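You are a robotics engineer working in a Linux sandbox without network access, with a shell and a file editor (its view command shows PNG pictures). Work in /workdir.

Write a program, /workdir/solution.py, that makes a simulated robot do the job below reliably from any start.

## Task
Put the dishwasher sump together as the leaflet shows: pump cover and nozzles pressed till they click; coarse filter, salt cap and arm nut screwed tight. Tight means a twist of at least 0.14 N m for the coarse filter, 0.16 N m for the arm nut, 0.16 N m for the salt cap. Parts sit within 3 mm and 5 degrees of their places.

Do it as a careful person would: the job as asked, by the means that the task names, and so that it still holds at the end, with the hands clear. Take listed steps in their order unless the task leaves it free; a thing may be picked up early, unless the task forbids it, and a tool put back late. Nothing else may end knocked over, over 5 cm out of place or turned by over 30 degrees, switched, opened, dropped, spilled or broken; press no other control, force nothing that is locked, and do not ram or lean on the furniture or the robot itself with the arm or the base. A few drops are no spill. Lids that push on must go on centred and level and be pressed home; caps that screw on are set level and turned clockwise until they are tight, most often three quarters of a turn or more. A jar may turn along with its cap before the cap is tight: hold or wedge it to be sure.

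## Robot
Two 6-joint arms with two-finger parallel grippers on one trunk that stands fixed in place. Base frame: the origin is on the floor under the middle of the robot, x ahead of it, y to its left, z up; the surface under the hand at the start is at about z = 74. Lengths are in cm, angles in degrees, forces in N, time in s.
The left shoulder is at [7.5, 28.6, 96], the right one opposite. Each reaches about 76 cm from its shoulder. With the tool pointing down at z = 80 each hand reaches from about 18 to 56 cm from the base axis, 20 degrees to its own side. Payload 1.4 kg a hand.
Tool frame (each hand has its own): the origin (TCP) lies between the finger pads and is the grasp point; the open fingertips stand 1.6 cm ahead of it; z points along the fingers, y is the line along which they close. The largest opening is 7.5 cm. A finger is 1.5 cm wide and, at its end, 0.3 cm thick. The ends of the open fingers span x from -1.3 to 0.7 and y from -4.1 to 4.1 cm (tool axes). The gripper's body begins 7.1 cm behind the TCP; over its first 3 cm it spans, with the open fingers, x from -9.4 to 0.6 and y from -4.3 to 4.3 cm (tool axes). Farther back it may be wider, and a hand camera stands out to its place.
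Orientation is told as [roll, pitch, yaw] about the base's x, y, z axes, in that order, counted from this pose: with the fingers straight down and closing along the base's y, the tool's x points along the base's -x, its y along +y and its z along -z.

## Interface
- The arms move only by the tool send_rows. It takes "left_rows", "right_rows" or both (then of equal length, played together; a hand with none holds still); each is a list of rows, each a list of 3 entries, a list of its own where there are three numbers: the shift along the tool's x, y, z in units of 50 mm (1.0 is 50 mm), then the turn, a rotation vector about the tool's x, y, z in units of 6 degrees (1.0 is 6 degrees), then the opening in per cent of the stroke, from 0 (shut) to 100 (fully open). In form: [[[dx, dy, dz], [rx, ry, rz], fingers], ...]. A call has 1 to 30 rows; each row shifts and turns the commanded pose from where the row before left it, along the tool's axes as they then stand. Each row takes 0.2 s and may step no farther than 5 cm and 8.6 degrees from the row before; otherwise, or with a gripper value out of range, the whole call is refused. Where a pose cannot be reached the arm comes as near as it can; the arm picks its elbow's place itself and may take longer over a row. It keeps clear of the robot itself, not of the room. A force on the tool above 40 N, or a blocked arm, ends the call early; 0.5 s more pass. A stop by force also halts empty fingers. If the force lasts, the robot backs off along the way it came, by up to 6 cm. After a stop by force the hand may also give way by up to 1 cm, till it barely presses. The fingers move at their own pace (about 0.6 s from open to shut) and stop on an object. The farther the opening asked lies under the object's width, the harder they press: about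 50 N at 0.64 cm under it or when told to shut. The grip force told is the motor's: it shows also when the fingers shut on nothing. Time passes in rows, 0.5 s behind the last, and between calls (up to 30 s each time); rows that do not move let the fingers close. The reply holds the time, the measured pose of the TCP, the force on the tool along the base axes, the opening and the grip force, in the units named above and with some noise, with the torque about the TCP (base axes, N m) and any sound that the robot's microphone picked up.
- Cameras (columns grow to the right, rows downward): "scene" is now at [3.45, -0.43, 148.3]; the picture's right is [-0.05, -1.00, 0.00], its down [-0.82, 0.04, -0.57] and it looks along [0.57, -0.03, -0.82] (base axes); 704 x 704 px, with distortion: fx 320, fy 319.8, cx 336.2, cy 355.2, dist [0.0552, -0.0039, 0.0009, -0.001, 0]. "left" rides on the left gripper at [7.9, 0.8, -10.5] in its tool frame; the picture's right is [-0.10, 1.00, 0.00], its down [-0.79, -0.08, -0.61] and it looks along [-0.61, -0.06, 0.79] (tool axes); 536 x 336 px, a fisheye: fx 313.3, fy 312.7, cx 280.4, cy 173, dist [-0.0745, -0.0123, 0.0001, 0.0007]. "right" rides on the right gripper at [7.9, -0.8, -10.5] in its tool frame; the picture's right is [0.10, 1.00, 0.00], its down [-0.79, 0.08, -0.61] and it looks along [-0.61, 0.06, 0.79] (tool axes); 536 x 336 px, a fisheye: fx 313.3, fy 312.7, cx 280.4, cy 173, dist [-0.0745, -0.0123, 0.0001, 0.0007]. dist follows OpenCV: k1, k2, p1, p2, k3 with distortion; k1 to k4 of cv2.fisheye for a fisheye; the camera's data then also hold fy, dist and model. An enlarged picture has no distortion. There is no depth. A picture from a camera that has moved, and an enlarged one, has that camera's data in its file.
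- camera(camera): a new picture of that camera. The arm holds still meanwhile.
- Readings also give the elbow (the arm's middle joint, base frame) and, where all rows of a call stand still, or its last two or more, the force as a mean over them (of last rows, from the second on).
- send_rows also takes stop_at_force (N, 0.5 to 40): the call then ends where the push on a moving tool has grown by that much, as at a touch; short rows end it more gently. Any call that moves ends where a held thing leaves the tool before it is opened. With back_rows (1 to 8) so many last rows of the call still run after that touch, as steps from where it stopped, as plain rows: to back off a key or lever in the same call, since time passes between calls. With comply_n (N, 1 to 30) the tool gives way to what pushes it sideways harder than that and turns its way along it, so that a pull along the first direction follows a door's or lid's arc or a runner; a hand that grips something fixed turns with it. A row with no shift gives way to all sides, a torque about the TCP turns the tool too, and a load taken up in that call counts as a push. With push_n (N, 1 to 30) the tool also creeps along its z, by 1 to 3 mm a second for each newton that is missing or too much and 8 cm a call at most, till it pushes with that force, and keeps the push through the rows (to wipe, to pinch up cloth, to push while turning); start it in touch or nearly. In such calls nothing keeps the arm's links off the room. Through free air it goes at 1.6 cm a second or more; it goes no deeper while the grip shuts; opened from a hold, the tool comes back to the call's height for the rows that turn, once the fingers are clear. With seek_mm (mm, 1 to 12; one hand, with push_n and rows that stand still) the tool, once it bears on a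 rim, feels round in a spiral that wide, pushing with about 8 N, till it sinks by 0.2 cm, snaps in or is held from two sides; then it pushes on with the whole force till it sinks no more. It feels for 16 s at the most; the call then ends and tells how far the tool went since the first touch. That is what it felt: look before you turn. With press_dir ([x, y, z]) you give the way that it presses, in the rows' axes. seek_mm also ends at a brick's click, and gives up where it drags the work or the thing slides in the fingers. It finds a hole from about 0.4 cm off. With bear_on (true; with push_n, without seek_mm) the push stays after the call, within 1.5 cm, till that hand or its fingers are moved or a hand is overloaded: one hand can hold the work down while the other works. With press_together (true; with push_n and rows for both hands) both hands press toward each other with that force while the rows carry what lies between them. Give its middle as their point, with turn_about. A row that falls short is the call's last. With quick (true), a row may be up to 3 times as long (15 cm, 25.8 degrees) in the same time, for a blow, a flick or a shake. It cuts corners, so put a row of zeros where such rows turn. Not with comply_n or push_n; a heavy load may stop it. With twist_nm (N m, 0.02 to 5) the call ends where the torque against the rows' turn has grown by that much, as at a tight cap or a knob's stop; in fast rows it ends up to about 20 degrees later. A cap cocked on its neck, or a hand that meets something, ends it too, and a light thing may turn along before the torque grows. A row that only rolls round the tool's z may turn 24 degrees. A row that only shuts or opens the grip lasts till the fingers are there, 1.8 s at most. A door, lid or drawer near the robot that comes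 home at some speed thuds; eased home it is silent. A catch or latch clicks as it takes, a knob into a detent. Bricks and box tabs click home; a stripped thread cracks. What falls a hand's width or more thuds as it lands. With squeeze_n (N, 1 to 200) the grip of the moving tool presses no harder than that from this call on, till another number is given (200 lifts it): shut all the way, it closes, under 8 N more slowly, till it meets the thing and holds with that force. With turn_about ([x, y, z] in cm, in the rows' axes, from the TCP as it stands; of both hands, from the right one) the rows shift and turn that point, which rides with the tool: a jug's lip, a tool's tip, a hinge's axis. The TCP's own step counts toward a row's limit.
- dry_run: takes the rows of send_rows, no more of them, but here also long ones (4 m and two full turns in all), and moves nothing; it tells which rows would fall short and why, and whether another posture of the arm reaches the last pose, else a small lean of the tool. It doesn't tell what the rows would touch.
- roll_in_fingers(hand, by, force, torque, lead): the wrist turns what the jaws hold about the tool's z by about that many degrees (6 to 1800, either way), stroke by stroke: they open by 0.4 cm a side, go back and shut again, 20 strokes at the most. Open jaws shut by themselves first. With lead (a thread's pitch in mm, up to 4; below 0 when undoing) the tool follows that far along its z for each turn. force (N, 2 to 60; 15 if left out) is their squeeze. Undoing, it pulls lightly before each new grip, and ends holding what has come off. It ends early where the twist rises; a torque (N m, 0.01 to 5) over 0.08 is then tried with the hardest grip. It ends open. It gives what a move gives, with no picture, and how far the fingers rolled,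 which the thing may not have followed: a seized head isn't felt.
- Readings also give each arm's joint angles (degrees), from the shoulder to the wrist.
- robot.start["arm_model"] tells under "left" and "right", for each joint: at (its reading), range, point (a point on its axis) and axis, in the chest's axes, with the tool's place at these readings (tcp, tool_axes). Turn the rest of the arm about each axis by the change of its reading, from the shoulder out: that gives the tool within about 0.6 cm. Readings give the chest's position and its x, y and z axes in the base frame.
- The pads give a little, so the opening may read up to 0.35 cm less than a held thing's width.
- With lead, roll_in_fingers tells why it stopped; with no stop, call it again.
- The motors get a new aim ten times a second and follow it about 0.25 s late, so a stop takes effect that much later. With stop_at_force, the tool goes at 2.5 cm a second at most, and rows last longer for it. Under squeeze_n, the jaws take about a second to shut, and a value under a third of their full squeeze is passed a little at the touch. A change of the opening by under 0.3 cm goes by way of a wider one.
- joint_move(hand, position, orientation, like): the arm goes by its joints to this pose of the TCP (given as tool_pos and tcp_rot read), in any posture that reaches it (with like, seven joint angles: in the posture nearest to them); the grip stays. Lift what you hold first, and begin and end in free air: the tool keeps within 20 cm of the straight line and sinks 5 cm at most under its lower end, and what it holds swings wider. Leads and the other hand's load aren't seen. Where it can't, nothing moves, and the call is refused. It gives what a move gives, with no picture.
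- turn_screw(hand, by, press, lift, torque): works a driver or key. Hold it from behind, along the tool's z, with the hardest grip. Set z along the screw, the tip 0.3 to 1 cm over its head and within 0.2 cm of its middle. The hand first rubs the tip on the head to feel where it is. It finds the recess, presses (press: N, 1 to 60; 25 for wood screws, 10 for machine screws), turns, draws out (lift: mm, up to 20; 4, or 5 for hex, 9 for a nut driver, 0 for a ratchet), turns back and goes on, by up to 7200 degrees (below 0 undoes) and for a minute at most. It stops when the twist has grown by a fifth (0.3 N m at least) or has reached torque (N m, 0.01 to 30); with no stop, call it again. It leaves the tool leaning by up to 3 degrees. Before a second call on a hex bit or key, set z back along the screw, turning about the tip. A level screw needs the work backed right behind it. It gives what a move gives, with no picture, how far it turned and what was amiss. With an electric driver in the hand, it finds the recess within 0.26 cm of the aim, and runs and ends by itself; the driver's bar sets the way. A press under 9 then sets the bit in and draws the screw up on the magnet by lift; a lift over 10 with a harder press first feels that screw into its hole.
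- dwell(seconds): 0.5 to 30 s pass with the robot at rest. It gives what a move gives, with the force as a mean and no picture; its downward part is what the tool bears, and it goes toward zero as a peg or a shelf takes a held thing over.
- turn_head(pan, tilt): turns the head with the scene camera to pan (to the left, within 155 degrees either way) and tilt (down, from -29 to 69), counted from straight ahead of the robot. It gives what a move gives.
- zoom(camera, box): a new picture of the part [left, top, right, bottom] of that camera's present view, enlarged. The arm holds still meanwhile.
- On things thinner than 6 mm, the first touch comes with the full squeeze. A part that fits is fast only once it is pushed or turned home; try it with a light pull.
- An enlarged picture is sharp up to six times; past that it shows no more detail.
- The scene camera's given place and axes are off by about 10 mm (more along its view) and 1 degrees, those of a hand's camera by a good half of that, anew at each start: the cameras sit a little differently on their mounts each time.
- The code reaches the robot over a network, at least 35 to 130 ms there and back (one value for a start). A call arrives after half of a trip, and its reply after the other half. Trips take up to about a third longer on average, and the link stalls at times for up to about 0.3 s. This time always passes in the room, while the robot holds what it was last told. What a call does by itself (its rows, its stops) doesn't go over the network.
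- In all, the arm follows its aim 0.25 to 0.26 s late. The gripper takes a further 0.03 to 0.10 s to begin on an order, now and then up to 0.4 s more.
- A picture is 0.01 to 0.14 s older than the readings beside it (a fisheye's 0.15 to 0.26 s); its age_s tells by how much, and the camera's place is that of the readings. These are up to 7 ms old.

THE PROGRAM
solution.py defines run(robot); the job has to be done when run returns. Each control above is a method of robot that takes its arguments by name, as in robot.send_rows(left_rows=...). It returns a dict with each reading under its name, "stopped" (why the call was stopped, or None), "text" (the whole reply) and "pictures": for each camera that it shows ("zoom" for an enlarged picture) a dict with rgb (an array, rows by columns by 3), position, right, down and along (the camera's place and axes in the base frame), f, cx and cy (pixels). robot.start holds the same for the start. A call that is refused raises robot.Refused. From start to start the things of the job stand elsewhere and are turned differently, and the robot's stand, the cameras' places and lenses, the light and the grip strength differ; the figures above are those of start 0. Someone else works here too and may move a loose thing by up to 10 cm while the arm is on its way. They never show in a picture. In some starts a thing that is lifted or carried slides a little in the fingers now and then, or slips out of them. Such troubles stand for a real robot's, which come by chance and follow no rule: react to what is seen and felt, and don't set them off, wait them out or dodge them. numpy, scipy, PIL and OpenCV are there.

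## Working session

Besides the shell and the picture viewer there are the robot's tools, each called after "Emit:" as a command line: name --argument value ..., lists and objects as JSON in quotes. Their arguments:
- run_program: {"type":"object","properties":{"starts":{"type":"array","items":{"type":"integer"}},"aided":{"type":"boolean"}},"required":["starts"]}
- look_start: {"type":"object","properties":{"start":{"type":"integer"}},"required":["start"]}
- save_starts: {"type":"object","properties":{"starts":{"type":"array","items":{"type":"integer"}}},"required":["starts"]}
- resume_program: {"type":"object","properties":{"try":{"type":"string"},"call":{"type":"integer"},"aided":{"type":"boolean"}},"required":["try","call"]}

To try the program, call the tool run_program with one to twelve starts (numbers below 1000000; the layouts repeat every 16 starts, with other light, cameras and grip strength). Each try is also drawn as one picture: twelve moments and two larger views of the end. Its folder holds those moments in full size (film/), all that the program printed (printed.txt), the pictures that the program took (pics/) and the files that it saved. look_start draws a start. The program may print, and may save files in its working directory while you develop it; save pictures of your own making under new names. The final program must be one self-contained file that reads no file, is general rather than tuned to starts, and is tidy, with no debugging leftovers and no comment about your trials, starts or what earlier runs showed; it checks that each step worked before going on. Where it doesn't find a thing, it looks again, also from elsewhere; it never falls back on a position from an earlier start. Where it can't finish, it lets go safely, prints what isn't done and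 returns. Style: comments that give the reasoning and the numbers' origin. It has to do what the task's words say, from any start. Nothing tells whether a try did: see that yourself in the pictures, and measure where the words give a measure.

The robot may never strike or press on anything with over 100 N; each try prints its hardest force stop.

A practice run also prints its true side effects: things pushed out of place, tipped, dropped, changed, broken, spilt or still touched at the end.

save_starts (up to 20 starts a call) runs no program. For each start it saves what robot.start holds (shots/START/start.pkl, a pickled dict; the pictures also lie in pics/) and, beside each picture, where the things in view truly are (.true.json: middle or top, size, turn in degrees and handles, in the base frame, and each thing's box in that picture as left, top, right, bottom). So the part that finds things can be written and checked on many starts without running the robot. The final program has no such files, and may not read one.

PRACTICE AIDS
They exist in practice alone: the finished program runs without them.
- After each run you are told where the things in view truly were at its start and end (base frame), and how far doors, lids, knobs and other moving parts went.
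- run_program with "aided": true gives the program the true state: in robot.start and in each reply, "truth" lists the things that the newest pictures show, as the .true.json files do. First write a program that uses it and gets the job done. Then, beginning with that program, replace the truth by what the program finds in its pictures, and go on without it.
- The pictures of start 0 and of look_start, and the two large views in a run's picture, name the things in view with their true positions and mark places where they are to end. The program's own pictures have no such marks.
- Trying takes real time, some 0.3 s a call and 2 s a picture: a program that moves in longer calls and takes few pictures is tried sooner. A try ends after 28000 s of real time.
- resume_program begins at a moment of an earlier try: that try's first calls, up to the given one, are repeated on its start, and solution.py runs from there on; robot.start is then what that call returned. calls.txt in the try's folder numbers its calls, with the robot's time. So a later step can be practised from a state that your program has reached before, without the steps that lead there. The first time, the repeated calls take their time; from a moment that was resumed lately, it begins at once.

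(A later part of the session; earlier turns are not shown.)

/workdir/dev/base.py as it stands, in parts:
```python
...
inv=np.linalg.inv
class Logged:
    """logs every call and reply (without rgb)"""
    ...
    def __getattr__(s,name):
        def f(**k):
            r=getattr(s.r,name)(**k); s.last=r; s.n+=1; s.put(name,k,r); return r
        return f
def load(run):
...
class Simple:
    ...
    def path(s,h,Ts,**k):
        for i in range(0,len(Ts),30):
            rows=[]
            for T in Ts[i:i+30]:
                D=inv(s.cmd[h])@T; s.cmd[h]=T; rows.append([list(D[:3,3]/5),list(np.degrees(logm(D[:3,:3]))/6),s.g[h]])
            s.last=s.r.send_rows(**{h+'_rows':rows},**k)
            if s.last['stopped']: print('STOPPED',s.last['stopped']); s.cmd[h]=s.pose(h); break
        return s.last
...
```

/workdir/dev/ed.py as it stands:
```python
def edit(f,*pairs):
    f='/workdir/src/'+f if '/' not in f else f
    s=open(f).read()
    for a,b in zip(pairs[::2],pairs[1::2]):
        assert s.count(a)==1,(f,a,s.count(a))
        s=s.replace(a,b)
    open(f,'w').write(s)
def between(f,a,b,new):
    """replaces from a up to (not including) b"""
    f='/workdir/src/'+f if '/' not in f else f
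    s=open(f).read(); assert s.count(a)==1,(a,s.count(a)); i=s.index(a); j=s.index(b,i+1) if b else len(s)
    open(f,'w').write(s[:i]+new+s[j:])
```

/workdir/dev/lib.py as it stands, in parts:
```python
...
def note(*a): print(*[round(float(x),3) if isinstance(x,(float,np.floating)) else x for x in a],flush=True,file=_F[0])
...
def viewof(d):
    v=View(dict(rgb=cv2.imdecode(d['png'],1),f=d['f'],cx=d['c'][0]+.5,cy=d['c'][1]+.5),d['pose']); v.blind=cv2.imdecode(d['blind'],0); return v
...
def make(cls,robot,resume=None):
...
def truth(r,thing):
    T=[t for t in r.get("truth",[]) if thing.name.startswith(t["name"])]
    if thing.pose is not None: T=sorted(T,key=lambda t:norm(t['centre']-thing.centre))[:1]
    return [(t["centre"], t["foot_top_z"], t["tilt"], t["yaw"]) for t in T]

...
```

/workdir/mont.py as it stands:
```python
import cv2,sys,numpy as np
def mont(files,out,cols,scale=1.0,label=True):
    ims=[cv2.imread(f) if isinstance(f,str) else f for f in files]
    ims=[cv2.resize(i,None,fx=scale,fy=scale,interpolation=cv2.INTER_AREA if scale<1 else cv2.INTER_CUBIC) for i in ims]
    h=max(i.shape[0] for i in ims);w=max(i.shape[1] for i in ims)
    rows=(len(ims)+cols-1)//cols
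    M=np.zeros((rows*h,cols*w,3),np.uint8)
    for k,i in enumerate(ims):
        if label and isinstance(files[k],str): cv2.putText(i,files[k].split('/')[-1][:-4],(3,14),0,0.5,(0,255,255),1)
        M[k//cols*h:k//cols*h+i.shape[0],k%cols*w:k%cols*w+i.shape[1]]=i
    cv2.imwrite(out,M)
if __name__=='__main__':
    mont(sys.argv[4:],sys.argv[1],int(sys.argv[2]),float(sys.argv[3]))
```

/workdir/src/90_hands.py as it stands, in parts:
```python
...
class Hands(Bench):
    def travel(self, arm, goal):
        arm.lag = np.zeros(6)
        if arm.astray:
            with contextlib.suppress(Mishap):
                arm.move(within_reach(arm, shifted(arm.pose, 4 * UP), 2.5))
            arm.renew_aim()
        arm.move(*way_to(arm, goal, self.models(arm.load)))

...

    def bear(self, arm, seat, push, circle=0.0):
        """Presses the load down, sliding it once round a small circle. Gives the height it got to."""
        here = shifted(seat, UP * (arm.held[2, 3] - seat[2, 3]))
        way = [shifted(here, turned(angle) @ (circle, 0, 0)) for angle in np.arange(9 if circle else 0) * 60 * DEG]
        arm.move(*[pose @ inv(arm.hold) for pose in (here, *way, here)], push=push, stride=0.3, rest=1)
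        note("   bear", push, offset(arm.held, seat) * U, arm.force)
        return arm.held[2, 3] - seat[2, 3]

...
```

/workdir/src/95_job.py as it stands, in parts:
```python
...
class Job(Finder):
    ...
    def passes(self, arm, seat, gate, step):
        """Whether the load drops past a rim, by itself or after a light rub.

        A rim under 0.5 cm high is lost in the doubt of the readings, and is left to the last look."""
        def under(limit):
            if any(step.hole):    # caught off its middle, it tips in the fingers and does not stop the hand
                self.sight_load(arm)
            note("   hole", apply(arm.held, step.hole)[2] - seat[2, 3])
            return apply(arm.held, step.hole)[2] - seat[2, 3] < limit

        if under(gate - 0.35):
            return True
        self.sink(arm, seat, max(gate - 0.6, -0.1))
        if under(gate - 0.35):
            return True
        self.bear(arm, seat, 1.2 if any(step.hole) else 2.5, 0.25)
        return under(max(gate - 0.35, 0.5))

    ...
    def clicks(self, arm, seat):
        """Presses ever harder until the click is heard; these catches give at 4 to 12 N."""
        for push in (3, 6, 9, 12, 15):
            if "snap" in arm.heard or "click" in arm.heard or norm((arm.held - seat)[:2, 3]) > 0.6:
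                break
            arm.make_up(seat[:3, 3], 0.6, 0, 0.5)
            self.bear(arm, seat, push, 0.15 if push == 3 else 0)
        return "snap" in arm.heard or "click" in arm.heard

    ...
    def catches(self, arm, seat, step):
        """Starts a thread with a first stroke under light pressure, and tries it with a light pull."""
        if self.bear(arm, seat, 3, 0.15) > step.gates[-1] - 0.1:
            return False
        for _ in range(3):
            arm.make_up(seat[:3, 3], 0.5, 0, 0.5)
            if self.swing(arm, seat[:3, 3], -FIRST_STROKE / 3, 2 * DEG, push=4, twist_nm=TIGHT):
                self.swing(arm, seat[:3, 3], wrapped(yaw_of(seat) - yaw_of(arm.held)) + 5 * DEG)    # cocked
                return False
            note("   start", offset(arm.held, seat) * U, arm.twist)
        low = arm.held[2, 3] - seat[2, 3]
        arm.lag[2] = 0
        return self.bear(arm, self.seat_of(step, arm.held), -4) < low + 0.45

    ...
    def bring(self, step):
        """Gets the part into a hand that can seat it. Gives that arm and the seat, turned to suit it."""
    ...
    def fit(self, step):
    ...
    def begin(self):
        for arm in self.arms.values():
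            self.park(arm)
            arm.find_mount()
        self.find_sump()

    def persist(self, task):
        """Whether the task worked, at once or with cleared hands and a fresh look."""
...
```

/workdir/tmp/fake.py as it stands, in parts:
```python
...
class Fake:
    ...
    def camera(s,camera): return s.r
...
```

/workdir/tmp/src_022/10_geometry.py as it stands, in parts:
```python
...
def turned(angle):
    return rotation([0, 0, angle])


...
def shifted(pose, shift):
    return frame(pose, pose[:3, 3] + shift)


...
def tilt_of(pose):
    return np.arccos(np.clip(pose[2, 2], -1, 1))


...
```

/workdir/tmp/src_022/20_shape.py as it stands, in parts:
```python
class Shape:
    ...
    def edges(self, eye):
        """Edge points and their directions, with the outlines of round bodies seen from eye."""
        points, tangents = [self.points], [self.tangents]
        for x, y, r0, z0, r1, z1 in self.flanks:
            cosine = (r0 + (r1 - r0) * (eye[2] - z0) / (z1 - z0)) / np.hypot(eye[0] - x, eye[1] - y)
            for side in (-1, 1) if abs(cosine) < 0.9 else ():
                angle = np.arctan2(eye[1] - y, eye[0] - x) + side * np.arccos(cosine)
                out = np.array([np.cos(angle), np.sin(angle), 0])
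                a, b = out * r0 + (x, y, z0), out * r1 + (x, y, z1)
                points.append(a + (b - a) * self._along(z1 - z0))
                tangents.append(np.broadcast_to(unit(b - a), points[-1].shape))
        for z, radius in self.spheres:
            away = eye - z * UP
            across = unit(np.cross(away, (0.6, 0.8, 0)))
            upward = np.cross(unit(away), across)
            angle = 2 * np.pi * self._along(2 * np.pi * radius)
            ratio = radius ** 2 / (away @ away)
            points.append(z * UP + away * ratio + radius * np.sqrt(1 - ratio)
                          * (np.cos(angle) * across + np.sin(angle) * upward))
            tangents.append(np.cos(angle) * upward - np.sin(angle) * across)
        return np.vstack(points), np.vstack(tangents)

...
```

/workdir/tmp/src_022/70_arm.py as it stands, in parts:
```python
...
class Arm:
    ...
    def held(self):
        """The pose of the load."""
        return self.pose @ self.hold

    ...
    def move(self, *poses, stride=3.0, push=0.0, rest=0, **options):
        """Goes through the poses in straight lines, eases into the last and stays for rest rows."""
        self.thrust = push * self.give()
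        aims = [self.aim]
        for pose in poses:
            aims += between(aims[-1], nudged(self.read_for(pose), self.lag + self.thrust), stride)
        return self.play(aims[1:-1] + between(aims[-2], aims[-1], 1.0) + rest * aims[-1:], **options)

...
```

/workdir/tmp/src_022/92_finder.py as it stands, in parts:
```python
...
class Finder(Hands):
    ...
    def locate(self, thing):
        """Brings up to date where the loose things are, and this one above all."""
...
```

```bash
cd /workdir && python - <<'E'
import sys; sys.path.insert(0,'dev')
from ed import *
between('90_hands.py',"    def bear","        arm.move(*[pose @ inv",'''    def bear(self, arm, seat, push, rub=0.0):
        """Presses the load down, rubbing it to and fro along a star. Gives the height it got to."""
        here = shifted(seat, UP * (arm.held[2, 3] - seat[2, 3]))
        way = [shifted(here, turned(angle) @ (rub, 0, 0)) for angle in np.arange(7 if rub else 0) * 154 * DEG]
''')
edit('95_job.py',"        self.bear(arm, seat, 1.2 if any(step.hole) else 2.5, 0.25)\n",
"        # The soft wrist takes up most of the rub, which shifts the load by about 0.2 cm only.\n        self.bear(arm, seat, 1.2 if any(step.hole) else 2, min(0.9, gate / 2))\n",
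"0.15 if push == 3","0.35 if push == 3","self.bear(arm, seat, 3, 0.15)","self.bear(arm, seat, 3, 0.35)")
edit('20_shape.py',"/ np.hypot(eye[0] - x, eye[1] - y)\n","/ (np.hypot(eye[0] - x, eye[1] - y) + 1e-9)\n")
E
cat > dev/drop.py <<'E'
import sys; sys.path.insert(0,'/workdir/dev')
from lib import *
import lib,traceback
N=['green nozzle 1','yellow nozzle 1','green nozzle 2','yellow nozzle 2']
SETS=[(0,['valve ball','pump impeller','pump cover']),(0,['pump cover','flat sieve','valve ball']),(1,['fine filter','coarse filter']),(1,['coarse filter','salt cap','thrust ring']),
      (1,['nozzle arm','arm nut','thrust ring']),(1,N[:2]),(1,N[1:3]),(1,['arm nut','nozzle arm','salt cap'])]
def run(robot,sets=SETS,reps=3,limit=1700):
    J=make(Job,robot); R=J.robot; k=int(os.getcwd().split('start')[-1]) if 'start' in os.getcwd() else None
    if k is None:
        P={i:[t['centre'] for t in json.load(open(f'/workdir/shots/{i}/pics/000_scene.true.json')) if t['name']=='pump impeller'] for i in range(16)}
        k=next(i for i in P if P[i]==[t['centre'] for t in robot.start['truth'] if t['name']=='pump impeller'])
    rng=np.random.default_rng(int(time.time())+k); armed=[0]
    def send_rows(**kw):
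        raw=Logged.__getattr__(R,'send_rows')
        if not armed[0]: return raw(**kw)
        armed[0]=0; key=[x for x in kw if 'rows' in x][0]; rows=kw[key]; j=rng.integers(1,len(rows)); w=J.arms[key[:-5]].width
        raw(**{key:rows[:j]+[[a,b,min(100,(w+.8)/.075)] for a,b,_ in rows[j:j+2]]})
        return dict(raw(**{key:[[[0,0,0],[0,0,0],0]]}),stopped='DROP')
    R.__dict__['send_rows']=send_rows
    J.begin(); sieve,parts=sets[k%len(sets)]
    if sieve: J.persist(lambda:J.fit(STEPS[3]))
    so=J.seat_of
    J.seat_of=lambda step,like=None: so(step if step.mate=='sump' else step._replace(mate='sump',place=(SPINDLE[0]+step.place[0],SPINDLE[1],10.4)),like)
    for name in parts:
        step=next(s for s in STEPS if s.part==name); th=J.things[name]
        for i in range(reps+1):
            got=[]
            def task(): J.locate(th); got[:]=J.bring(step)
            n=R.n
            try: ok=J.persist(task)
            except Exception: traceback.print_exc(limit=-2); ok=False
            if not ok: print('FAILED',name,n,R.n); J.persist(J.clear_hands); break
            arm,seat=got; print('got',name,R.n-n,'tilt %d/%s'%(tilt_of(arm.held)/DEG,[t[2] for t in truth(R.last,th)]))
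            if i==reps or time.time()-J.t0>limit: J.persist(J.clear_hands); break
            armed[0]=1; th.tried=()
            try: J.travel(arm, shifted(seat, UP * (step.gates[0] + 2.6)) @ inv(arm.hold))
            except Mishap: pass
            th.pose=arm.held; P=th.pose; J.persist(J.clear_hands); R.camera(camera='scene'); Q,th.pose=th.pose,P
            T=[(t[0],t[2]) for t in truth(R.last,th)]; th.pose=Q; print('drop',R.n,*T); note('DROPPED',R.n,name,T)
        if time.time()-J.t0>limit: break
E
cp dev/drop.py solution.py; ls shots/3 shots/3/pics; python -c "
import json;d=json.load(open('/workdir/shots/3/pics/000_scene.true.json'));print(type(d),str(d)[:300])"; python tmp/fake.py 5
```

```text
shots/3:
pics
start.pkl

shots/3/pics:
000_left.json
000_left.png
000_left.true.json
000_right.json
000_right.png
000_right.true.json
000_scene.json
000_scene.png
000_scene.true.json
<class 'dict'> {'time_s': 0.0, 'things': [{'name': 'pump impeller', 'centre': [38.3, -30.4, 76.3], 'size': [3.6, 3.6, 2.0], 'yaw': -84.0, 'tilt': 0, 'foot_top_z': [75.3, 77.3], 'box': [419, 411, 432, 423]}, {'name': 'valve ball', 'centre': [39.8, -45.5, 76.0], 'size': [1.8, 1.8, 1.8], 'yaw': 6.0, 'tilt': 0, 'foot_
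The sump is put together.
5 1359.5999999999929 670 201
```

```bash
cd /workdir && python - <<'E'
import sys; sys.path.insert(0,'dev')
from ed import *
between('/workdir/dev/drop.py',"; k=int(os","    rng=",'''
    key=lambda T:{t['name']:t['centre'] for t in T if 'nozzle' not in t['name'] and 'marker' not in t['name']}; me=key(robot.start['truth'])
    k=max(range(16),key=lambda i:sum(me.get(n)==c for n,c in key(json.load(open(f'/workdir/shots/{i}/pics/000_scene.true.json'))['things']).items()))
''')
E
ls shots; cp dev/drop.py solution.py
```

```text
0
1
10
11
12
13
14
15
2
3
4
5
6
7
8
9
```

Emit:
run_program --starts '[0,1,2,3,4,5,6,7]' --aided true

```text
start 0: the program ran to its end; ended at 952 s after 287 calls; force stops 1, the hardest at 40 N; side effects: none; picture: runs/028_start0/film.png
truly, at the start (base frame, cm): pump impeller middle [50.5, -33.1, 76.3], turned -122.0 degrees; valve ball middle [42.4, -45.9, 76.0], turned -32.0 degrees; flat sieve middle [38.6, 21.3, 76.0], turned -75.0 degrees; fine filter middle [61.1, 14.2, 77.0], turned -69.0 degrees; thrust ring middle [47.6, -37.7, 75.7], turned -122.0 degrees; nozzle arm middle [61.9, -36.5, 75.0], turned -97.0 degrees; pump cover middle [54.2, 32.6, 75.5], turned -100.0 degrees; coarse filter middle [69.3, 22.9, 77.6], turned -91.0 degrees; arm nut middle [44.9, -42.1, 76.0], turned -122.0 degrees; yellow nozzle middle [39.8, -37.8, 75.6], turned -122.0 degrees; green nozzle middle [45.2, -29.4, 75.6], turned -122.0 degrees; green nozzle middle [37.2, -42.0, 75.6], turned -122.0 degrees; yellow nozzle middle [42.5, -33.6, 75.6], turned -122.0 degrees; salt cap middle [69.5, -41.3, 74.9], turned -96.0 degrees; sieve rest middle [38.3, 22.5, 74.7], turned -75.0 degrees; peg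 board middle [44.6, -37.8, 74.9], turned -122.0 degrees
truly, at the end (base frame, cm): pump impeller middle [53.2, -5.1, 76.2], turned -60.0 degrees; valve ball middle [46.7, 4.4, 76.1], turned -110.0 degrees; flat sieve middle [38.6, 21.3, 76.0], turned -75.0 degrees; fine filter middle [61.1, 14.2, 77.0], turned -69.0 degrees; thrust ring middle [47.6, -37.6, 75.7], turned -122.0 degrees; nozzle arm middle [61.9, -36.5, 75.0], turned -97.0 degrees; pump cover middle [54.2, 32.6, 75.5], turned -100.0 degrees; coarse filter middle [69.3, 22.9, 77.6], turned -91.0 degrees; arm nut middle [44.8, -42.0, 76.0], turned -122.0 degrees; yellow nozzle middle [39.8, -37.8, 75.6], turned -122.0 degrees; green nozzle middle [45.1, -29.3, 75.6], turned -122.0 degrees; green nozzle middle [37.2, -42.0, 75.6], turned -122.0 degrees; yellow nozzle middle [42.5, -33.6, 75.6], turned -122.0 degrees; salt cap middle [69.5, -41.3, 74.9], turned -96.0 degrees; marker ball middle [42.0, 55.0, 76.5], turned -90.0 degrees; peg board middle [44.5, -37.8, 74.9], turned -122.0 degrees
got valve ball 18 tilt 0/[1]
drop 36 ([42.0, -39.1, 76.2], 44)
got valve ball 21 tilt 0/[43]
drop 66 ([46.7, 4.4, 76.1], 125)
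Setback: the valve ball is not where it was.
Setback: the valve ball is not where it was.
Setback: the right arm fell short: stopped in row 8 (right hand): the force on the tool passed its limit at 40 N (the readings are from after the stop); the commanded pose is now the measured one.
Setback: no hand can get at the valve ball.
Setback: no hand can get at the valve ball.
Setback: no hand can get at the valve ball.
Setback: no hand can get at the valve ball.
Setback: no hand can get at the valve ball.
FAILED valve ball 66 126
got pump impeller 12 tilt 1/[1]
drop 147 ([53.2, -5.1, 76.2], 180)
Setback: the pump impeller is not where it was.
Setback: the pump impeller is not where it was.
Setback: the pump impeller is not where it was.
Setback: the pump impeller is not where it was.
Setback: the pump impeller is not where it was.
Setback: the pump impeller is not where it was.
Setback: the pump impeller is not where it was.
Setback: the pump impeller is not where it was.
FAILED pump impeller 147 285

start 1: the program ran to its end; ended at 585 s after 195 calls; force stops 0; side effects: none; picture: runs/028_start1/film.png
truly, at the start (base frame, cm): pump impeller middle [38.2, -27.7, 76.3], turned -54.0 degrees; valve ball middle [47.1, -40.0, 76.0], turned 36.0 degrees; flat sieve middle [39.1, 18.4, 76.0], turned -80.0 degrees; fine filter middle [56.9, 11.4, 77.0], turned -103.0 degrees; thrust ring middle [41.3, -32.1, 75.7], turned -54.0 degrees; nozzle arm middle [60.3, -36.1, 75.0], turned -68.0 degrees; pump cover middle [60.2, 35.3, 75.5], turned -88.0 degrees; coarse filter middle [56.9, 19.6, 77.6], turned -60.0 degrees; arm nut middle [44.4, -36.3, 76.0], turned -54.0 degrees; yellow nozzle middle [38.6, -39.4, 75.6], turned -54.0 degrees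; green nozzle middle [32.7, -31.3, 75.6], turned -54.0 degrees; green nozzle middle [41.5, -43.4, 75.6], turned -54.0 degrees; yellow nozzle middle [35.7, -35.3, 75.6], turned -54.0 degrees; salt cap middle [69.7, -50.4, 74.9], turned -90.0 degrees; peg board middle [40.4, -35.0, 74.9], turned -54.0 degrees; brass thumb nut middle [44.5, 49.5, 75.7], turned -90.0 degrees
truly, at the end (base frame, cm): pump impeller middle [38.2, -27.7, 76.3], turned -54.0 degrees; valve ball middle [47.1, -40.0, 76.0], turned 36.0 degrees; flat sieve middle [48.0, 32.4, 74.6], turned -50.0 degrees; fine filter middle [56.9, 11.4, 77.0], turned -103.0 degrees; thrust ring middle [41.3, -32.1, 75.7], turned -54.0 degrees; nozzle arm middle [60.3, -36.1, 75.0], turned -68.0 degrees; pump cover middle [30.5, -5.2, 75.5], turned -152.0 degrees; coarse filter middle [56.9, 19.6, 77.6], turned -60.0 degrees; arm nut middle [44.4, -36.3, 76.0], turned -54.0 degrees; yellow nozzle middle [38.6, -39.4, 75.6], turned -54.0 degrees; green nozzle middle [32.7, -31.3, 75.6], turned -54.0 degrees; green nozzle middle [41.5, -43.4, 75.6], turned -54.0 degrees; yellow nozzle middle [35.7, -35.3, 75.6], turned -54.0 degrees; salt cap middle [69.7, -50.4, 74.9], turned -90.0 degrees; peg board middle [40.4, -35.0, 74.9], turned -54.0 degrees; marker ball middle [42.0, 55.0, 76.5], turned -90.0 degrees
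got pump cover 17 tilt 1/[1]
drop 33 ([51.2, 1.8, 77.5], 0)
got pump cover 21 tilt 1/[1]
drop 63 ([49.1, 1.9, 77.5], 17)
got pump cover 20 tilt 16/[17]
drop 92 ([49.6, 1.2, 77.6], 18)
got pump cover 20 tilt 17/[18]
got flat sieve 13 tilt 1/[1]
drop 148 ([38.4, 18.8, 76.0], 0)
Setback: no hand can get at the flat sieve.
got flat sieve 33 tilt 1/[1]

start 2: the program ran to its end; ended at 888 s after 367 calls; force stops 0; side effects: none; picture: runs/028_start2/film.png
truly, at the start (base frame, cm): pump impeller middle [43.2, -28.7, 76.3], turned -79.0 degrees; valve ball middle [46.2, -43.6, 76.0], turned 11.0 degrees; flat sieve middle [38.2, 21.5, 76.0], turned -74.0 degrees; fine filter middle [59.8, 13.2, 77.0], turned -102.0 degrees; thrust ring middle [44.2, -34.0, 75.7], turned -79.0 degrees; nozzle arm middle [62.8, -28.2, 75.0], turned -83.0 degrees; pump cover middle [65.8, 32.4, 75.5], turned -64.0 degrees; coarse filter middle [54.9, 24.0, 77.6], turned -107.0 degrees; arm nut middle [45.3, -39.1, 76.0], turned -79.0 degrees; yellow nozzle middle [38.7, -39.5, 75.6], turned -79.0 degrees; green nozzle middle [36.7, -29.7, 75.6], turned -79.0 degrees; green nozzle middle [39.7, -44.4, 75.6], turned -79.0 degrees; yellow nozzle middle [37.7, -34.6, 75.6], turned -79.0 degrees; salt cap middle [63.0, -54.1, 74.9], turned -65.0 degrees; peg board middle [42.1, -36.2, 74.9], turned -79.0 degrees; sieve rest middle [37.9, 22.7, 74.7], turned -74.0 degrees
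truly, at the end (base frame, cm): pump impeller middle [43.2, -28.7, 76.3], turned -79.0 degrees; valve ball middle [46.2, -43.6, 76.0], turned 11.0 degrees; flat sieve middle [49.0, -4.1, 79.8], turned -90.0 degrees; fine filter middle [32.1, -0.1, 77.0], turned -157.0 degrees; thrust ring middle [44.2, -34.0, 75.7], turned -79.0 degrees; nozzle arm middle [62.8, -28.2, 75.0], turned -83.0 degrees; pump cover middle [65.8, 32.4, 75.5], turned -64.0 degrees; coarse filter middle [44.1, 13.0, 77.6], turned -111.0 degrees; arm nut middle [45.3, -39.1, 76.0], turned -79.0 degrees; yellow nozzle middle [38.7, -39.5, 75.6], turned -79.0 degrees; green nozzle middle [36.7, -29.7, 75.6], turned -79.0 degrees; green nozzle middle [39.7, -44.4, 75.6], turned -79.0 degrees; yellow nozzle middle [37.7, -34.6, 75.6], turned -79.0 degrees; salt cap middle [63.0, -54.1, 74.9], turned -65.0 degrees; peg board middle [42.1, -36.2, 74.9], turned -79.0 degrees; brass thumb nut middle [44.5, 49.5, 75.7], turned -90.0 degrees
got fine filter 15 tilt 1/[1]
drop 82 ([52.1, 14.2, 76.7], 86)
got fine filter 52 tilt 0/[1]
drop 143 ([37.6, -1.4, 77.0], 0)
got fine filter 24 tilt 0/[1]
drop 176 ([33.1, -7.3, 76.7], 86)
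got fine filter 47 tilt 0/[1]
got coarse filter 12 tilt 0/[1]
drop 258 ([54.4, 25.1, 76.2], 83)
got coarse filter 41 tilt 0/[1]
drop 308 ([42.8, 10.9, 76.1], 83)
got coarse filter 46 tilt 0/[1]

start 3: the program ran to its end; ended at 3890 s after 1110 calls; force stops 0; side effects: none; picture: runs/028_start3/film.png
truly, at the start (base frame, cm): pump impeller middle [38.3, -30.4, 76.3], turned -84.0 degrees; valve ball middle [39.8, -45.5, 76.0], turned 6.0 degrees; flat sieve middle [38.2, 20.3, 76.0], turned -104.0 degrees; fine filter middle [60.7, 15.3, 77.0], turned -93.0 degrees; thrust ring middle [38.8, -35.8, 75.7], turned -84.0 degrees; nozzle arm middle [64.8, -34.7, 75.0], turned -86.0 degrees; pump cover middle [73.0, 21.4, 75.5], turned -105.0 degrees; coarse filter middle [56.6, 23.4, 77.6], turned -72.0 degrees; arm nut middle [39.3, -40.9, 76.0], turned -84.0 degrees; yellow nozzle middle [32.8, -40.7, 75.6], turned -84.0 degrees; green nozzle middle [31.8, -30.7, 75.6], turned -84.0 degrees; green nozzle middle [33.3, -45.7, 75.6], turned -84.0 degrees; yellow nozzle middle [32.3, -35.7, 75.6], turned -84.0 degrees; salt cap middle [66.6, -51.8, 74.9], turned -72.0 degrees; sieve rest middle [38.5, 21.5, 74.7], turned -104.0 degrees; peg board middle [36.5, -37.8, 74.9], turned -84.0 degrees
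truly, at the end (base frame, cm): pump impeller middle [38.3, -30.4, 76.3], turned -84.0 degrees; valve ball middle [39.8, -45.5, 76.0], turned 6.0 degrees; flat sieve middle [49.1, -3.9, 79.8], turned -90.0 degrees; fine filter middle [60.7, 15.3, 77.0], turned -93.0 degrees; thrust ring middle [38.8, -35.8, 75.7], turned -84.0 degrees; nozzle arm middle [64.8, -34.7, 75.0], turned -86.0 degrees; pump cover middle [73.0, 21.4, 75.5], turned -105.0 degrees; coarse filter middle [32.5, 4.7, 77.6], turned -132.0 degrees; arm nut middle [39.3, -40.9, 76.0], turned -84.0 degrees; yellow nozzle middle [32.8, -40.7, 75.6], turned -84.0 degrees; green nozzle middle [31.8, -30.7, 75.6], turned -84.0 degrees; green nozzle middle [33.3, -45.7, 75.6], turned -84.0 degrees; yellow nozzle middle [32.3, -35.7, 75.6], turned -84.0 degrees; salt cap middle [46.2, -27.0, 74.9], turned 49.0 degrees; peg board middle [36.5, -37.8, 74.9], turned -84.0 degrees; marker ball middle [42.0, 55.0, 76.5], turned -90.0 degrees
got coarse filter 16 tilt 0/[1]
drop 79 ([50.4, 2.2, 83.0], 0)
got coarse filter 20 tilt 1/[1]
drop 108 ([48.5, -4.5, 80.3], 0)
got coarse filter 25 tilt 0/[1]
drop 142 ([48.5, -4.5, 80.3], 0)
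got coarse filter 20 tilt 0/[1]
got salt cap 33 tilt 0/[1]
drop 218 ([49.7, -32.7, 74.9], 0)
got salt cap 21 tilt 0/[1]
drop 248 ([46.2, -27.0, 74.9], 180)
Setback: the salt cap is not to be found.
Setback: the salt cap is not to be found.
Setback: the salt cap is not to be found.
Setback: the salt cap is not to be found.
Setback: the salt cap is not to be found.
Setback: the salt cap is not to be found.
Setback: the salt cap is not to be found.
Setback: the salt cap is not to be found.
FAILED salt cap 248 1109

start 4: the program ran to its end; ended at 1508 s after 423 calls; force stops 0; side effects: none; picture: runs/028_start4/film.png
truly, at the start (base frame, cm): pump impeller middle [42.5, -31.7, 76.3], turned -90.0 degrees; valve ball middle [42.4, -46.9, 76.0], turned 0.0 degrees; flat sieve middle [37.3, 24.5, 76.0], turned -101.0 degrees; fine filter middle [61.3, 12.1, 77.0], turned -90.0 degrees; thrust ring middle [42.5, -37.1, 75.7], turned -90.0 degrees; nozzle arm middle [60.9, -32.0, 75.0], turned -118.0 degrees; pump cover middle [58.4, 25.0, 75.5], turned -103.0 degrees; coarse filter middle [50.7, 13.7, 77.6], turned -110.0 degrees; arm nut middle [42.4, -42.3, 76.0], turned -90.0 degrees; yellow nozzle middle [35.9, -41.3, 75.6], turned -90.0 degrees; green nozzle middle [36.0, -31.3, 75.6], turned -90.0 degrees; green nozzle middle [35.9, -46.3, 75.6], turned -90.0 degrees; yellow nozzle middle [36.0, -36.3, 75.6], turned -90.0 degrees; salt cap middle [67.2, -49.1, 74.9], turned -68.0 degrees; peg board middle [39.9, -38.9, 74.9], turned -90.0 degrees; sieve rest middle [37.6, 25.7, 74.7], turned -101.0 degrees
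truly, at the end (base frame, cm): pump impeller middle [42.5, -31.7, 76.3], turned -90.0 degrees; valve ball middle [42.4, -46.9, 76.0], turned 0.0 degrees; flat sieve middle [49.2, -4.0, 79.8], turned -91.0 degrees; fine filter middle [61.3, 12.1, 77.0], turned -90.0 degrees; thrust ring middle [42.5, -37.1, 75.7], turned -90.0 degrees; nozzle arm middle [28.8, 2.2, 75.0], turned -128.0 degrees; pump cover middle [58.4, 25.0, 75.5], turned -103.0 degrees; coarse filter middle [50.7, 13.7, 77.6], turned -110.0 degrees; arm nut middle [42.4, -42.3, 76.0], turned -90.0 degrees; yellow nozzle middle [35.9, -41.3, 75.6], turned -90.0 degrees; green nozzle middle [36.0, -31.3, 75.6], turned -90.0 degrees; green nozzle middle [35.9, -46.3, 75.6], turned -90.0 degrees; yellow nozzle middle [36.0, -36.3, 75.6], turned -90.0 degrees; salt cap middle [67.2, -49.1, 74.9], turned -68.0 degrees; marker ball middle [42.0, 55.0, 76.5], turned -90.0 degrees; peg board middle [39.9, -38.9, 74.9], turned -90.0 degrees
got nozzle arm 19 tilt 1/[1]
drop 86 ([58.2, -28.6, 75.0], 0)
got nozzle arm 18 tilt 0/[1]
drop 113 ([62.9, -28.1, 75.0], 180)
Setback: the right arm fell short: out of reach.
Setback: the right arm fell short: out of reach.
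Setback: the right arm fell short: out of reach.
Setback: the right arm fell short: out of reach.
Setback: the right arm fell short: out of reach.
Setback: the right arm fell short: out of reach.
Setback: the right arm fell short: out of reach.
Setback: the right arm fell short: out of reach.
FAILED nozzle arm 113 407

start 5: the program ran to its end; ended at 1138 s after 468 calls; force stops 0; side effects: none; picture: runs/028_start5/film.png
truly, at the start (base frame, cm): pump impeller middle [42.2, -33.9, 76.3], turned -57.0 degrees; valve ball middle [50.5, -46.6, 76.0], turned 33.0 degrees; flat sieve middle [39.5, 25.2, 76.0], turned -58.0 degrees; fine filter middle [56.8, 11.6, 77.0], turned -102.0 degrees; thrust ring middle [45.2, -38.4, 75.7], turned -57.0 degrees; nozzle arm middle [59.9, -36.6, 75.0], turned -92.0 degrees; pump cover middle [74.9, 29.5, 75.5], turned -105.0 degrees; coarse filter middle [70.5, 15.8, 77.6], turned -114.0 degrees; arm nut middle [48.0, -42.8, 76.0], turned -57.0 degrees; yellow nozzle middle [42.0, -45.5, 75.6], turned -57.0 degrees; green nozzle middle [36.6, -37.1, 75.6], turned -57.0 degrees; green nozzle middle [44.8, -49.7, 75.6], turned -57.0 degrees; yellow nozzle middle [39.3, -41.3, 75.6], turned -57.0 degrees; salt cap middle [67.5, -49.0, 74.9], turned -124.0 degrees; sieve rest middle [38.8, 26.2, 74.7], turned -58.0 degrees; peg board middle [44.0, -41.3, 74.9], turned -57.0 degrees
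truly, at the end (base frame, cm): pump impeller middle [42.2, -33.9, 76.3], turned -57.0 degrees; valve ball middle [50.5, -46.6, 76.0], turned 33.0 degrees; flat sieve middle [49.1, -4.1, 79.8], turned -90.0 degrees; fine filter middle [56.8, 11.6, 77.0], turned -102.0 degrees; thrust ring middle [45.2, -38.4, 75.7], turned -57.0 degrees; nozzle arm middle [59.9, -36.6, 75.0], turned -92.0 degrees; pump cover middle [74.9, 29.5, 75.5], turned -105.0 degrees; coarse filter middle [70.5, 15.8, 77.6], turned -114.0 degrees; arm nut middle [48.0, -42.8, 76.0], turned -57.0 degrees; yellow nozzle middle [42.0, -45.5, 75.6], turned -57.0 degrees; green nozzle middle [29.5, 1.8, 74.7], turned -126.0 degrees; green nozzle middle [44.7, -49.7, 75.6], turned -57.0 degrees; yellow nozzle middle [39.3, -41.3, 75.6], turned -57.0 degrees; salt cap middle [67.5, -49.0, 74.9], turned -124.0 degrees; marker ball middle [42.0, 55.0, 76.5], turned -90.0 degrees; brass thumb nut middle [44.5, 49.5, 75.7], turned -90.0 degrees
got green nozzle 1 20 tilt 0/[0]
drop 87 ([36.9, -35.9, 76.3], 0)
got green nozzle 1 21 tilt 0/[0]
drop 117 ([41.4, -25.5, 74.8], 90)
got green nozzle 1 44 tilt 0/[0]
drop 171 ([26.0, -6.0, 74.8], 90)
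Setback: the right arm fell short: out of reach.
Setback: the right arm fell short: out of reach.
Setback: the right arm fell short: out of reach.
Setback: the right arm fell short: out of reach.
Setback: the right arm fell short: out of reach.
Setback: the right arm fell short: out of reach.
Setback: the right arm fell short: out of reach.
Setback: the right arm fell short: out of reach.
FAILED green nozzle 1 171 453

start 6: the program ran to its end; ended at 748 s after 180 calls; force stops 0; side effects: none; picture: runs/028_start6/film.png
truly, at the start (base frame, cm): pump impeller middle [40.8, -30.0, 76.3], turned -92.0 degrees; valve ball middle [40.2, -45.2, 76.0], turned -2.0 degrees; flat sieve middle [34.9, 10.5, 76.0], turned -107.0 degrees; fine filter middle [61.8, 12.8, 77.0], turned -58.0 degrees; thrust ring middle [40.6, -35.4, 75.7], turned -92.0 degrees; nozzle arm middle [56.3, -35.6, 75.0], turned -123.0 degrees; pump cover middle [59.2, 21.7, 75.5], turned -86.0 degrees; coarse filter middle [51.2, 19.1, 77.6], turned -51.0 degrees; arm nut middle [40.4, -40.6, 76.0], turned -92.0 degrees; yellow nozzle middle [33.9, -39.4, 75.6], turned -92.0 degrees; green nozzle middle [34.3, -29.4, 75.6], turned -92.0 degrees; green nozzle middle [33.7, -44.4, 75.6], turned -92.0 degrees; yellow nozzle middle [34.1, -34.4, 75.6], turned -92.0 degrees; salt cap middle [63.5, -54.0, 74.9], turned -82.0 degrees; sieve rest middle [35.2, 11.7, 74.7], turned -107.0 degrees; peg board middle [38.0, -37.1, 74.9], turned -92.0 degrees
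truly, at the end (base frame, cm): pump impeller middle [40.8, -30.0, 76.3], turned -92.0 degrees; valve ball middle [40.2, -45.2, 76.0], turned -2.0 degrees; flat sieve middle [48.9, -4.0, 79.8], turned -90.0 degrees; fine filter middle [61.8, 12.8, 77.0], turned -58.0 degrees; thrust ring middle [40.6, -35.4, 75.7], turned -92.0 degrees; nozzle arm middle [56.3, -35.6, 75.0], turned -123.0 degrees; pump cover middle [59.2, 21.7, 75.5], turned -86.0 degrees; coarse filter middle [51.2, 19.1, 77.6], turned -51.0 degrees; arm nut middle [40.4, -40.6, 76.0], turned -92.0 degrees; yellow nozzle middle [33.9, -39.4, 75.6], turned -92.0 degrees; green nozzle middle [34.3, -29.4, 75.6], turned -92.0 degrees; green nozzle middle [33.7, -44.4, 75.6], turned -92.0 degrees; yellow nozzle middle [36.5, -24.8, 74.8], turned -155.0 degrees; salt cap middle [63.5, -54.0, 74.9], turned -82.0 degrees; peg board middle [38.0, -37.1, 74.9], turned -92.0 degrees; marker ball middle [42.0, 55.0, 76.5], turned -90.0 degrees
got yellow nozzle 1 19 tilt 1/[2]
drop 84 ([36.5, -24.8, 74.8], 90)
Setback: no hand can get at the yellow nozzle 1.
Setback: no hand can get at the yellow nozzle 1.
Setback: no hand can get at the yellow nozzle 1.
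Setback: no hand can get at the yellow nozzle 1.
Setback: no hand can get at the yellow nozzle 1.
Setback: no hand can get at the yellow nozzle 1.
Setback: no hand can get at the yellow nozzle 1.
Setback: no hand can get at the yellow nozzle 1.
FAILED yellow nozzle 1 84 179

start 7: the program ran to its end; ended at 753 s after 273 calls; force stops 0; side effects: none; picture: runs/028_start7/film.png
truly, at the start (base frame, cm): pump impeller middle [44.4, -32.5, 76.3], turned -101.0 degrees; valve ball middle [41.5, -47.5, 76.0], turned -11.0 degrees; flat sieve middle [41.9, 24.2, 76.0], turned -98.0 degrees; fine filter middle [64.7, 9.9, 77.0], turned -61.0 degrees; thrust ring middle [43.4, -37.8, 75.7], turned -101.0 degrees; nozzle arm middle [62.3, -32.5, 75.0], turned -98.0 degrees; pump cover middle [59.8, 31.8, 75.5], turned -108.0 degrees; coarse filter middle [56.4, 23.1, 77.6], turned -126.0 degrees; arm nut middle [42.4, -42.9, 76.0], turned -101.0 degrees; yellow nozzle middle [36.2, -40.8, 75.6], turned -101.0 degrees; green nozzle middle [38.1, -31.0, 75.6], turned -101.0 degrees; green nozzle middle [35.2, -45.7, 75.6], turned -101.0 degrees; yellow nozzle middle [37.1, -35.9, 75.6], turned -101.0 degrees; salt cap middle [65.0, -50.3, 74.9], turned -100.0 degrees; peg board middle [40.6, -39.1, 74.9], turned -101.0 degrees; sieve rest middle [42.0, 25.5, 74.7], turned -98.0 degrees
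truly, at the end (base frame, cm): pump impeller middle [44.4, -32.5, 76.3], turned -101.0 degrees; valve ball middle [41.5, -47.5, 76.0], turned -11.0 degrees; flat sieve middle [49.0, -3.9, 79.8], turned -90.0 degrees; fine filter middle [64.7, 9.9, 77.0], turned -61.0 degrees; thrust ring middle [43.4, -37.8, 75.7], turned -101.0 degrees; nozzle arm middle [56.2, -39.2, 75.0], turned -110.0 degrees; pump cover middle [59.8, 31.8, 75.5], turned -108.0 degrees; coarse filter middle [56.4, 23.1, 77.6], turned -126.0 degrees; arm nut middle [53.3, -29.0, 74.7], turned -60.0 degrees; yellow nozzle middle [36.1, -40.8, 75.6], turned -95.0 degrees; green nozzle middle [38.1, -31.0, 75.6], turned -101.0 degrees; green nozzle middle [35.2, -45.7, 75.6], turned -101.0 degrees; yellow nozzle middle [37.1, -35.9, 75.6], turned -101.0 degrees; salt cap middle [65.0, -50.3, 74.9], turned -100.0 degrees; peg board middle [40.6, -39.1, 74.9], turned -101.0 degrees; marker ball middle [42.0, 55.0, 76.5], turned -90.0 degrees
got arm nut 19 tilt 0/[0]
drop 86 ([38.3, -40.7, 76.0], 180)
got arm nut 24 tilt 0/[179]
drop 119 ([38.8, -40.2, 76.0], 180)
got arm nut 21 tilt 0/[179]
drop 149 ([46.1, -21.4, 79.9], 180)
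got arm nut 23 tilt 0/[179]
got nozzle arm 12 tilt 0/[1]
drop 206 ([61.5, -32.4, 75.0], 0)
got nozzle arm 22 tilt 0/[1]
drop 237 ([60.9, -32.3, 75.0], 0)
got nozzle arm 23 tilt 1/[2]
```

```bash
cd /workdir; for r in 0 3 4 7; do ls runs/028_start$r | grep 'stray.*hand' | head -9 | tr '\n' ' '; echo; done; ls runs/028_start7 | grep armnut | tr '\n' ' ' | cut -c1-700; cd dev; python - <<'E'
from base import *
import collections
for run in ('028_start4','028_start5'):
    L=load('/workdir/runs/'+run); c=0
    for n,name,k,r in L[1:]:
        if 'out of reach' in r['text'] and c<3:
            c+=1; print(run,n,r['right_tool_pos'],r['right_tcp_rot'],r['right_joint angles'],[l[:230] for l in r['text'].split('\n') if 'reach' in l])
E
```

```text
stray_0045_hand.jpg stray_0047_hand.jpg stray_0079_hand.jpg stray_0082_hand.jpg stray_0102_hand.jpg stray_0105_hand.jpg stray_0154_hand.jpg stray_0157_hand.jpg stray_0172_hand.jpg 
stray_0086_hand.jpg stray_0089_hand.jpg stray_0120_hand.jpg stray_0123_hand.jpg stray_0149_hand.jpg stray_0152_hand.jpg stray_0227_hand.jpg stray_0229_hand.jpg stray_0260_hand.jpg 
stray_0092_hand.jpg stray_0094_hand.jpg stray_0122_hand.jpg stray_0124_hand.jpg stray_0157_hand.jpg stray_0159_hand.jpg stray_0196_hand.jpg stray_0198_hand.jpg stray_0235_hand.jpg 
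stray_0098_hand.jpg stray_0100_hand.jpg stray_0128_hand.jpg stray_0130_hand.jpg stray_0159_hand.jpg stray_0162_hand.jpg stray_0215_hand.jpg stray_0217_hand.jpg stray_0246_hand.jpg 
fit_0069_023_armnut.jpg fit_0071_024_armnut.jpg fit_0077_025_armnut.jpg fit_0102_026_armnut.jpg fit_0104_027_armnut.jpg fit_0110_028_armnut.jpg fit_0132_029_armnut.jpg fit_0134_030_armnut.jpg fit_0140_031_armnut.jpg fit_0164_034_armnut.jpg fit_0166_035_armnut.jpg fit_0172_036_armnut.jpg fit_0174_037_armnut.jpg fit_0176_038_armnut.jpg fit_0184_039_armnut.jpg 
028_start4 135 [24.29, -1.85, 87.21] [-71.9, -11.5, 83.7] [85.0, 29.7, 0.0, 121.1, 21.4, 162.1, 3.9] ["right hand out of reach, approached as far as the arm can: row 30 (row 30: the arm would meet the robot's body; short by 1.9 cm and 0.0 degrees)"]
028_start4 173 [25.79, 0.08, 80.14] [-15.4, -26.2, 59.2] [64.1, 21.3, 0.0, 126.1, 7.7, 107.6, 4.6] ["right hand out of reach, approached as far as the arm can: row 5 (row 5: the arm would meet the robot's body; short by 0.1 cm and 5.0 degrees)"]
028_start4 212 [29.1, 5.57, 80.03] [-45.1, -18.8, 70.9] [73.1, 42.4, 0.0, 100.2, 20.7, 135.8, 3.0] ["right hand out of reach, approached as far as the arm can: row 11 (row 11: the arm would meet the robot's body; short by 0.1 cm and 5.0 degrees)"]
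028_start5 224 [30.02, 0.71, 78.05] [4.1, -29.8, 21.9] [53.9, 26.7, 0.0, 123.9, 1.5, 101.6, 28.0] ["right hand out of reach, approached as far as the arm can: row 6 (row 6: the arm would meet the robot's body; short by 0.2 cm and 5.0 degrees)"]
028_start5 225 [29.98, 0.7, 78.16] [3.6, -29.3, 21.8] [54.1, 26.7, 0.0, 123.2, 2.8, 102.0, 28.4] ["right hand out of reach, approached as far as the arm can: row 1 (row 1: the arm would meet the robot's body; short by 0.4 cm and 0.0 degrees)"]
028_start5 263 [29.29, 0.69, 78.01] [4.4, -29.4, 27.0] [54.0, 26.0, 0.0, 125.3, 0.3, 98.9, 23.6] ["right hand out of reach, approached as far as the arm can: row 7 (row 7: the arm would meet the robot's body; short by 0.1 cm and 5.0 degrees)"]
```

```bash
cd /workdir && cat >> dev/lib.py <<'E'
def strays(run):
    with open('/workdir/runs/'+run+'/stray.pkl','rb') as f:
        while True:
            try: yield pickle.load(f)
            except EOFError: return
def unpacked(d):
    v=viewof(d); v.mat=d['mat']; return v
E
cat > tmp/u.py <<'E'
import sys; sys.path.insert(0,'/workdir/dev')
from lib import *
ims=[]
for a in sys.argv[1:]:
    run,ns=a.split(':')
    for d in strays(run):
        if str(d['n']) in ns.split(','):
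            im=cv2.resize(cv2.imdecode(d['view']['png'],1)[...,::-1],(400,400),interpolation=cv2.INTER_CUBIC); im=(255*(im/255)**.7).astype(np.uint8); cv2.putText(im,a[9:11]+str(d['n']),(3,14),0,.5,(0,255,255)); ims.append(im)
while len(ims)%4: ims.append(0*ims[0])
cv2.imwrite('/workdir/tmp/a.jpg',np.vstack([np.hstack(ims[i:i+4]) for i in range(0,len(ims),4)]))
E
python tmp/u.py 028_start0:154,157,79,82 028_start3:260,262 028_start4:122,124 028_start7:98,100,159,162
```

```text
(no output)
```

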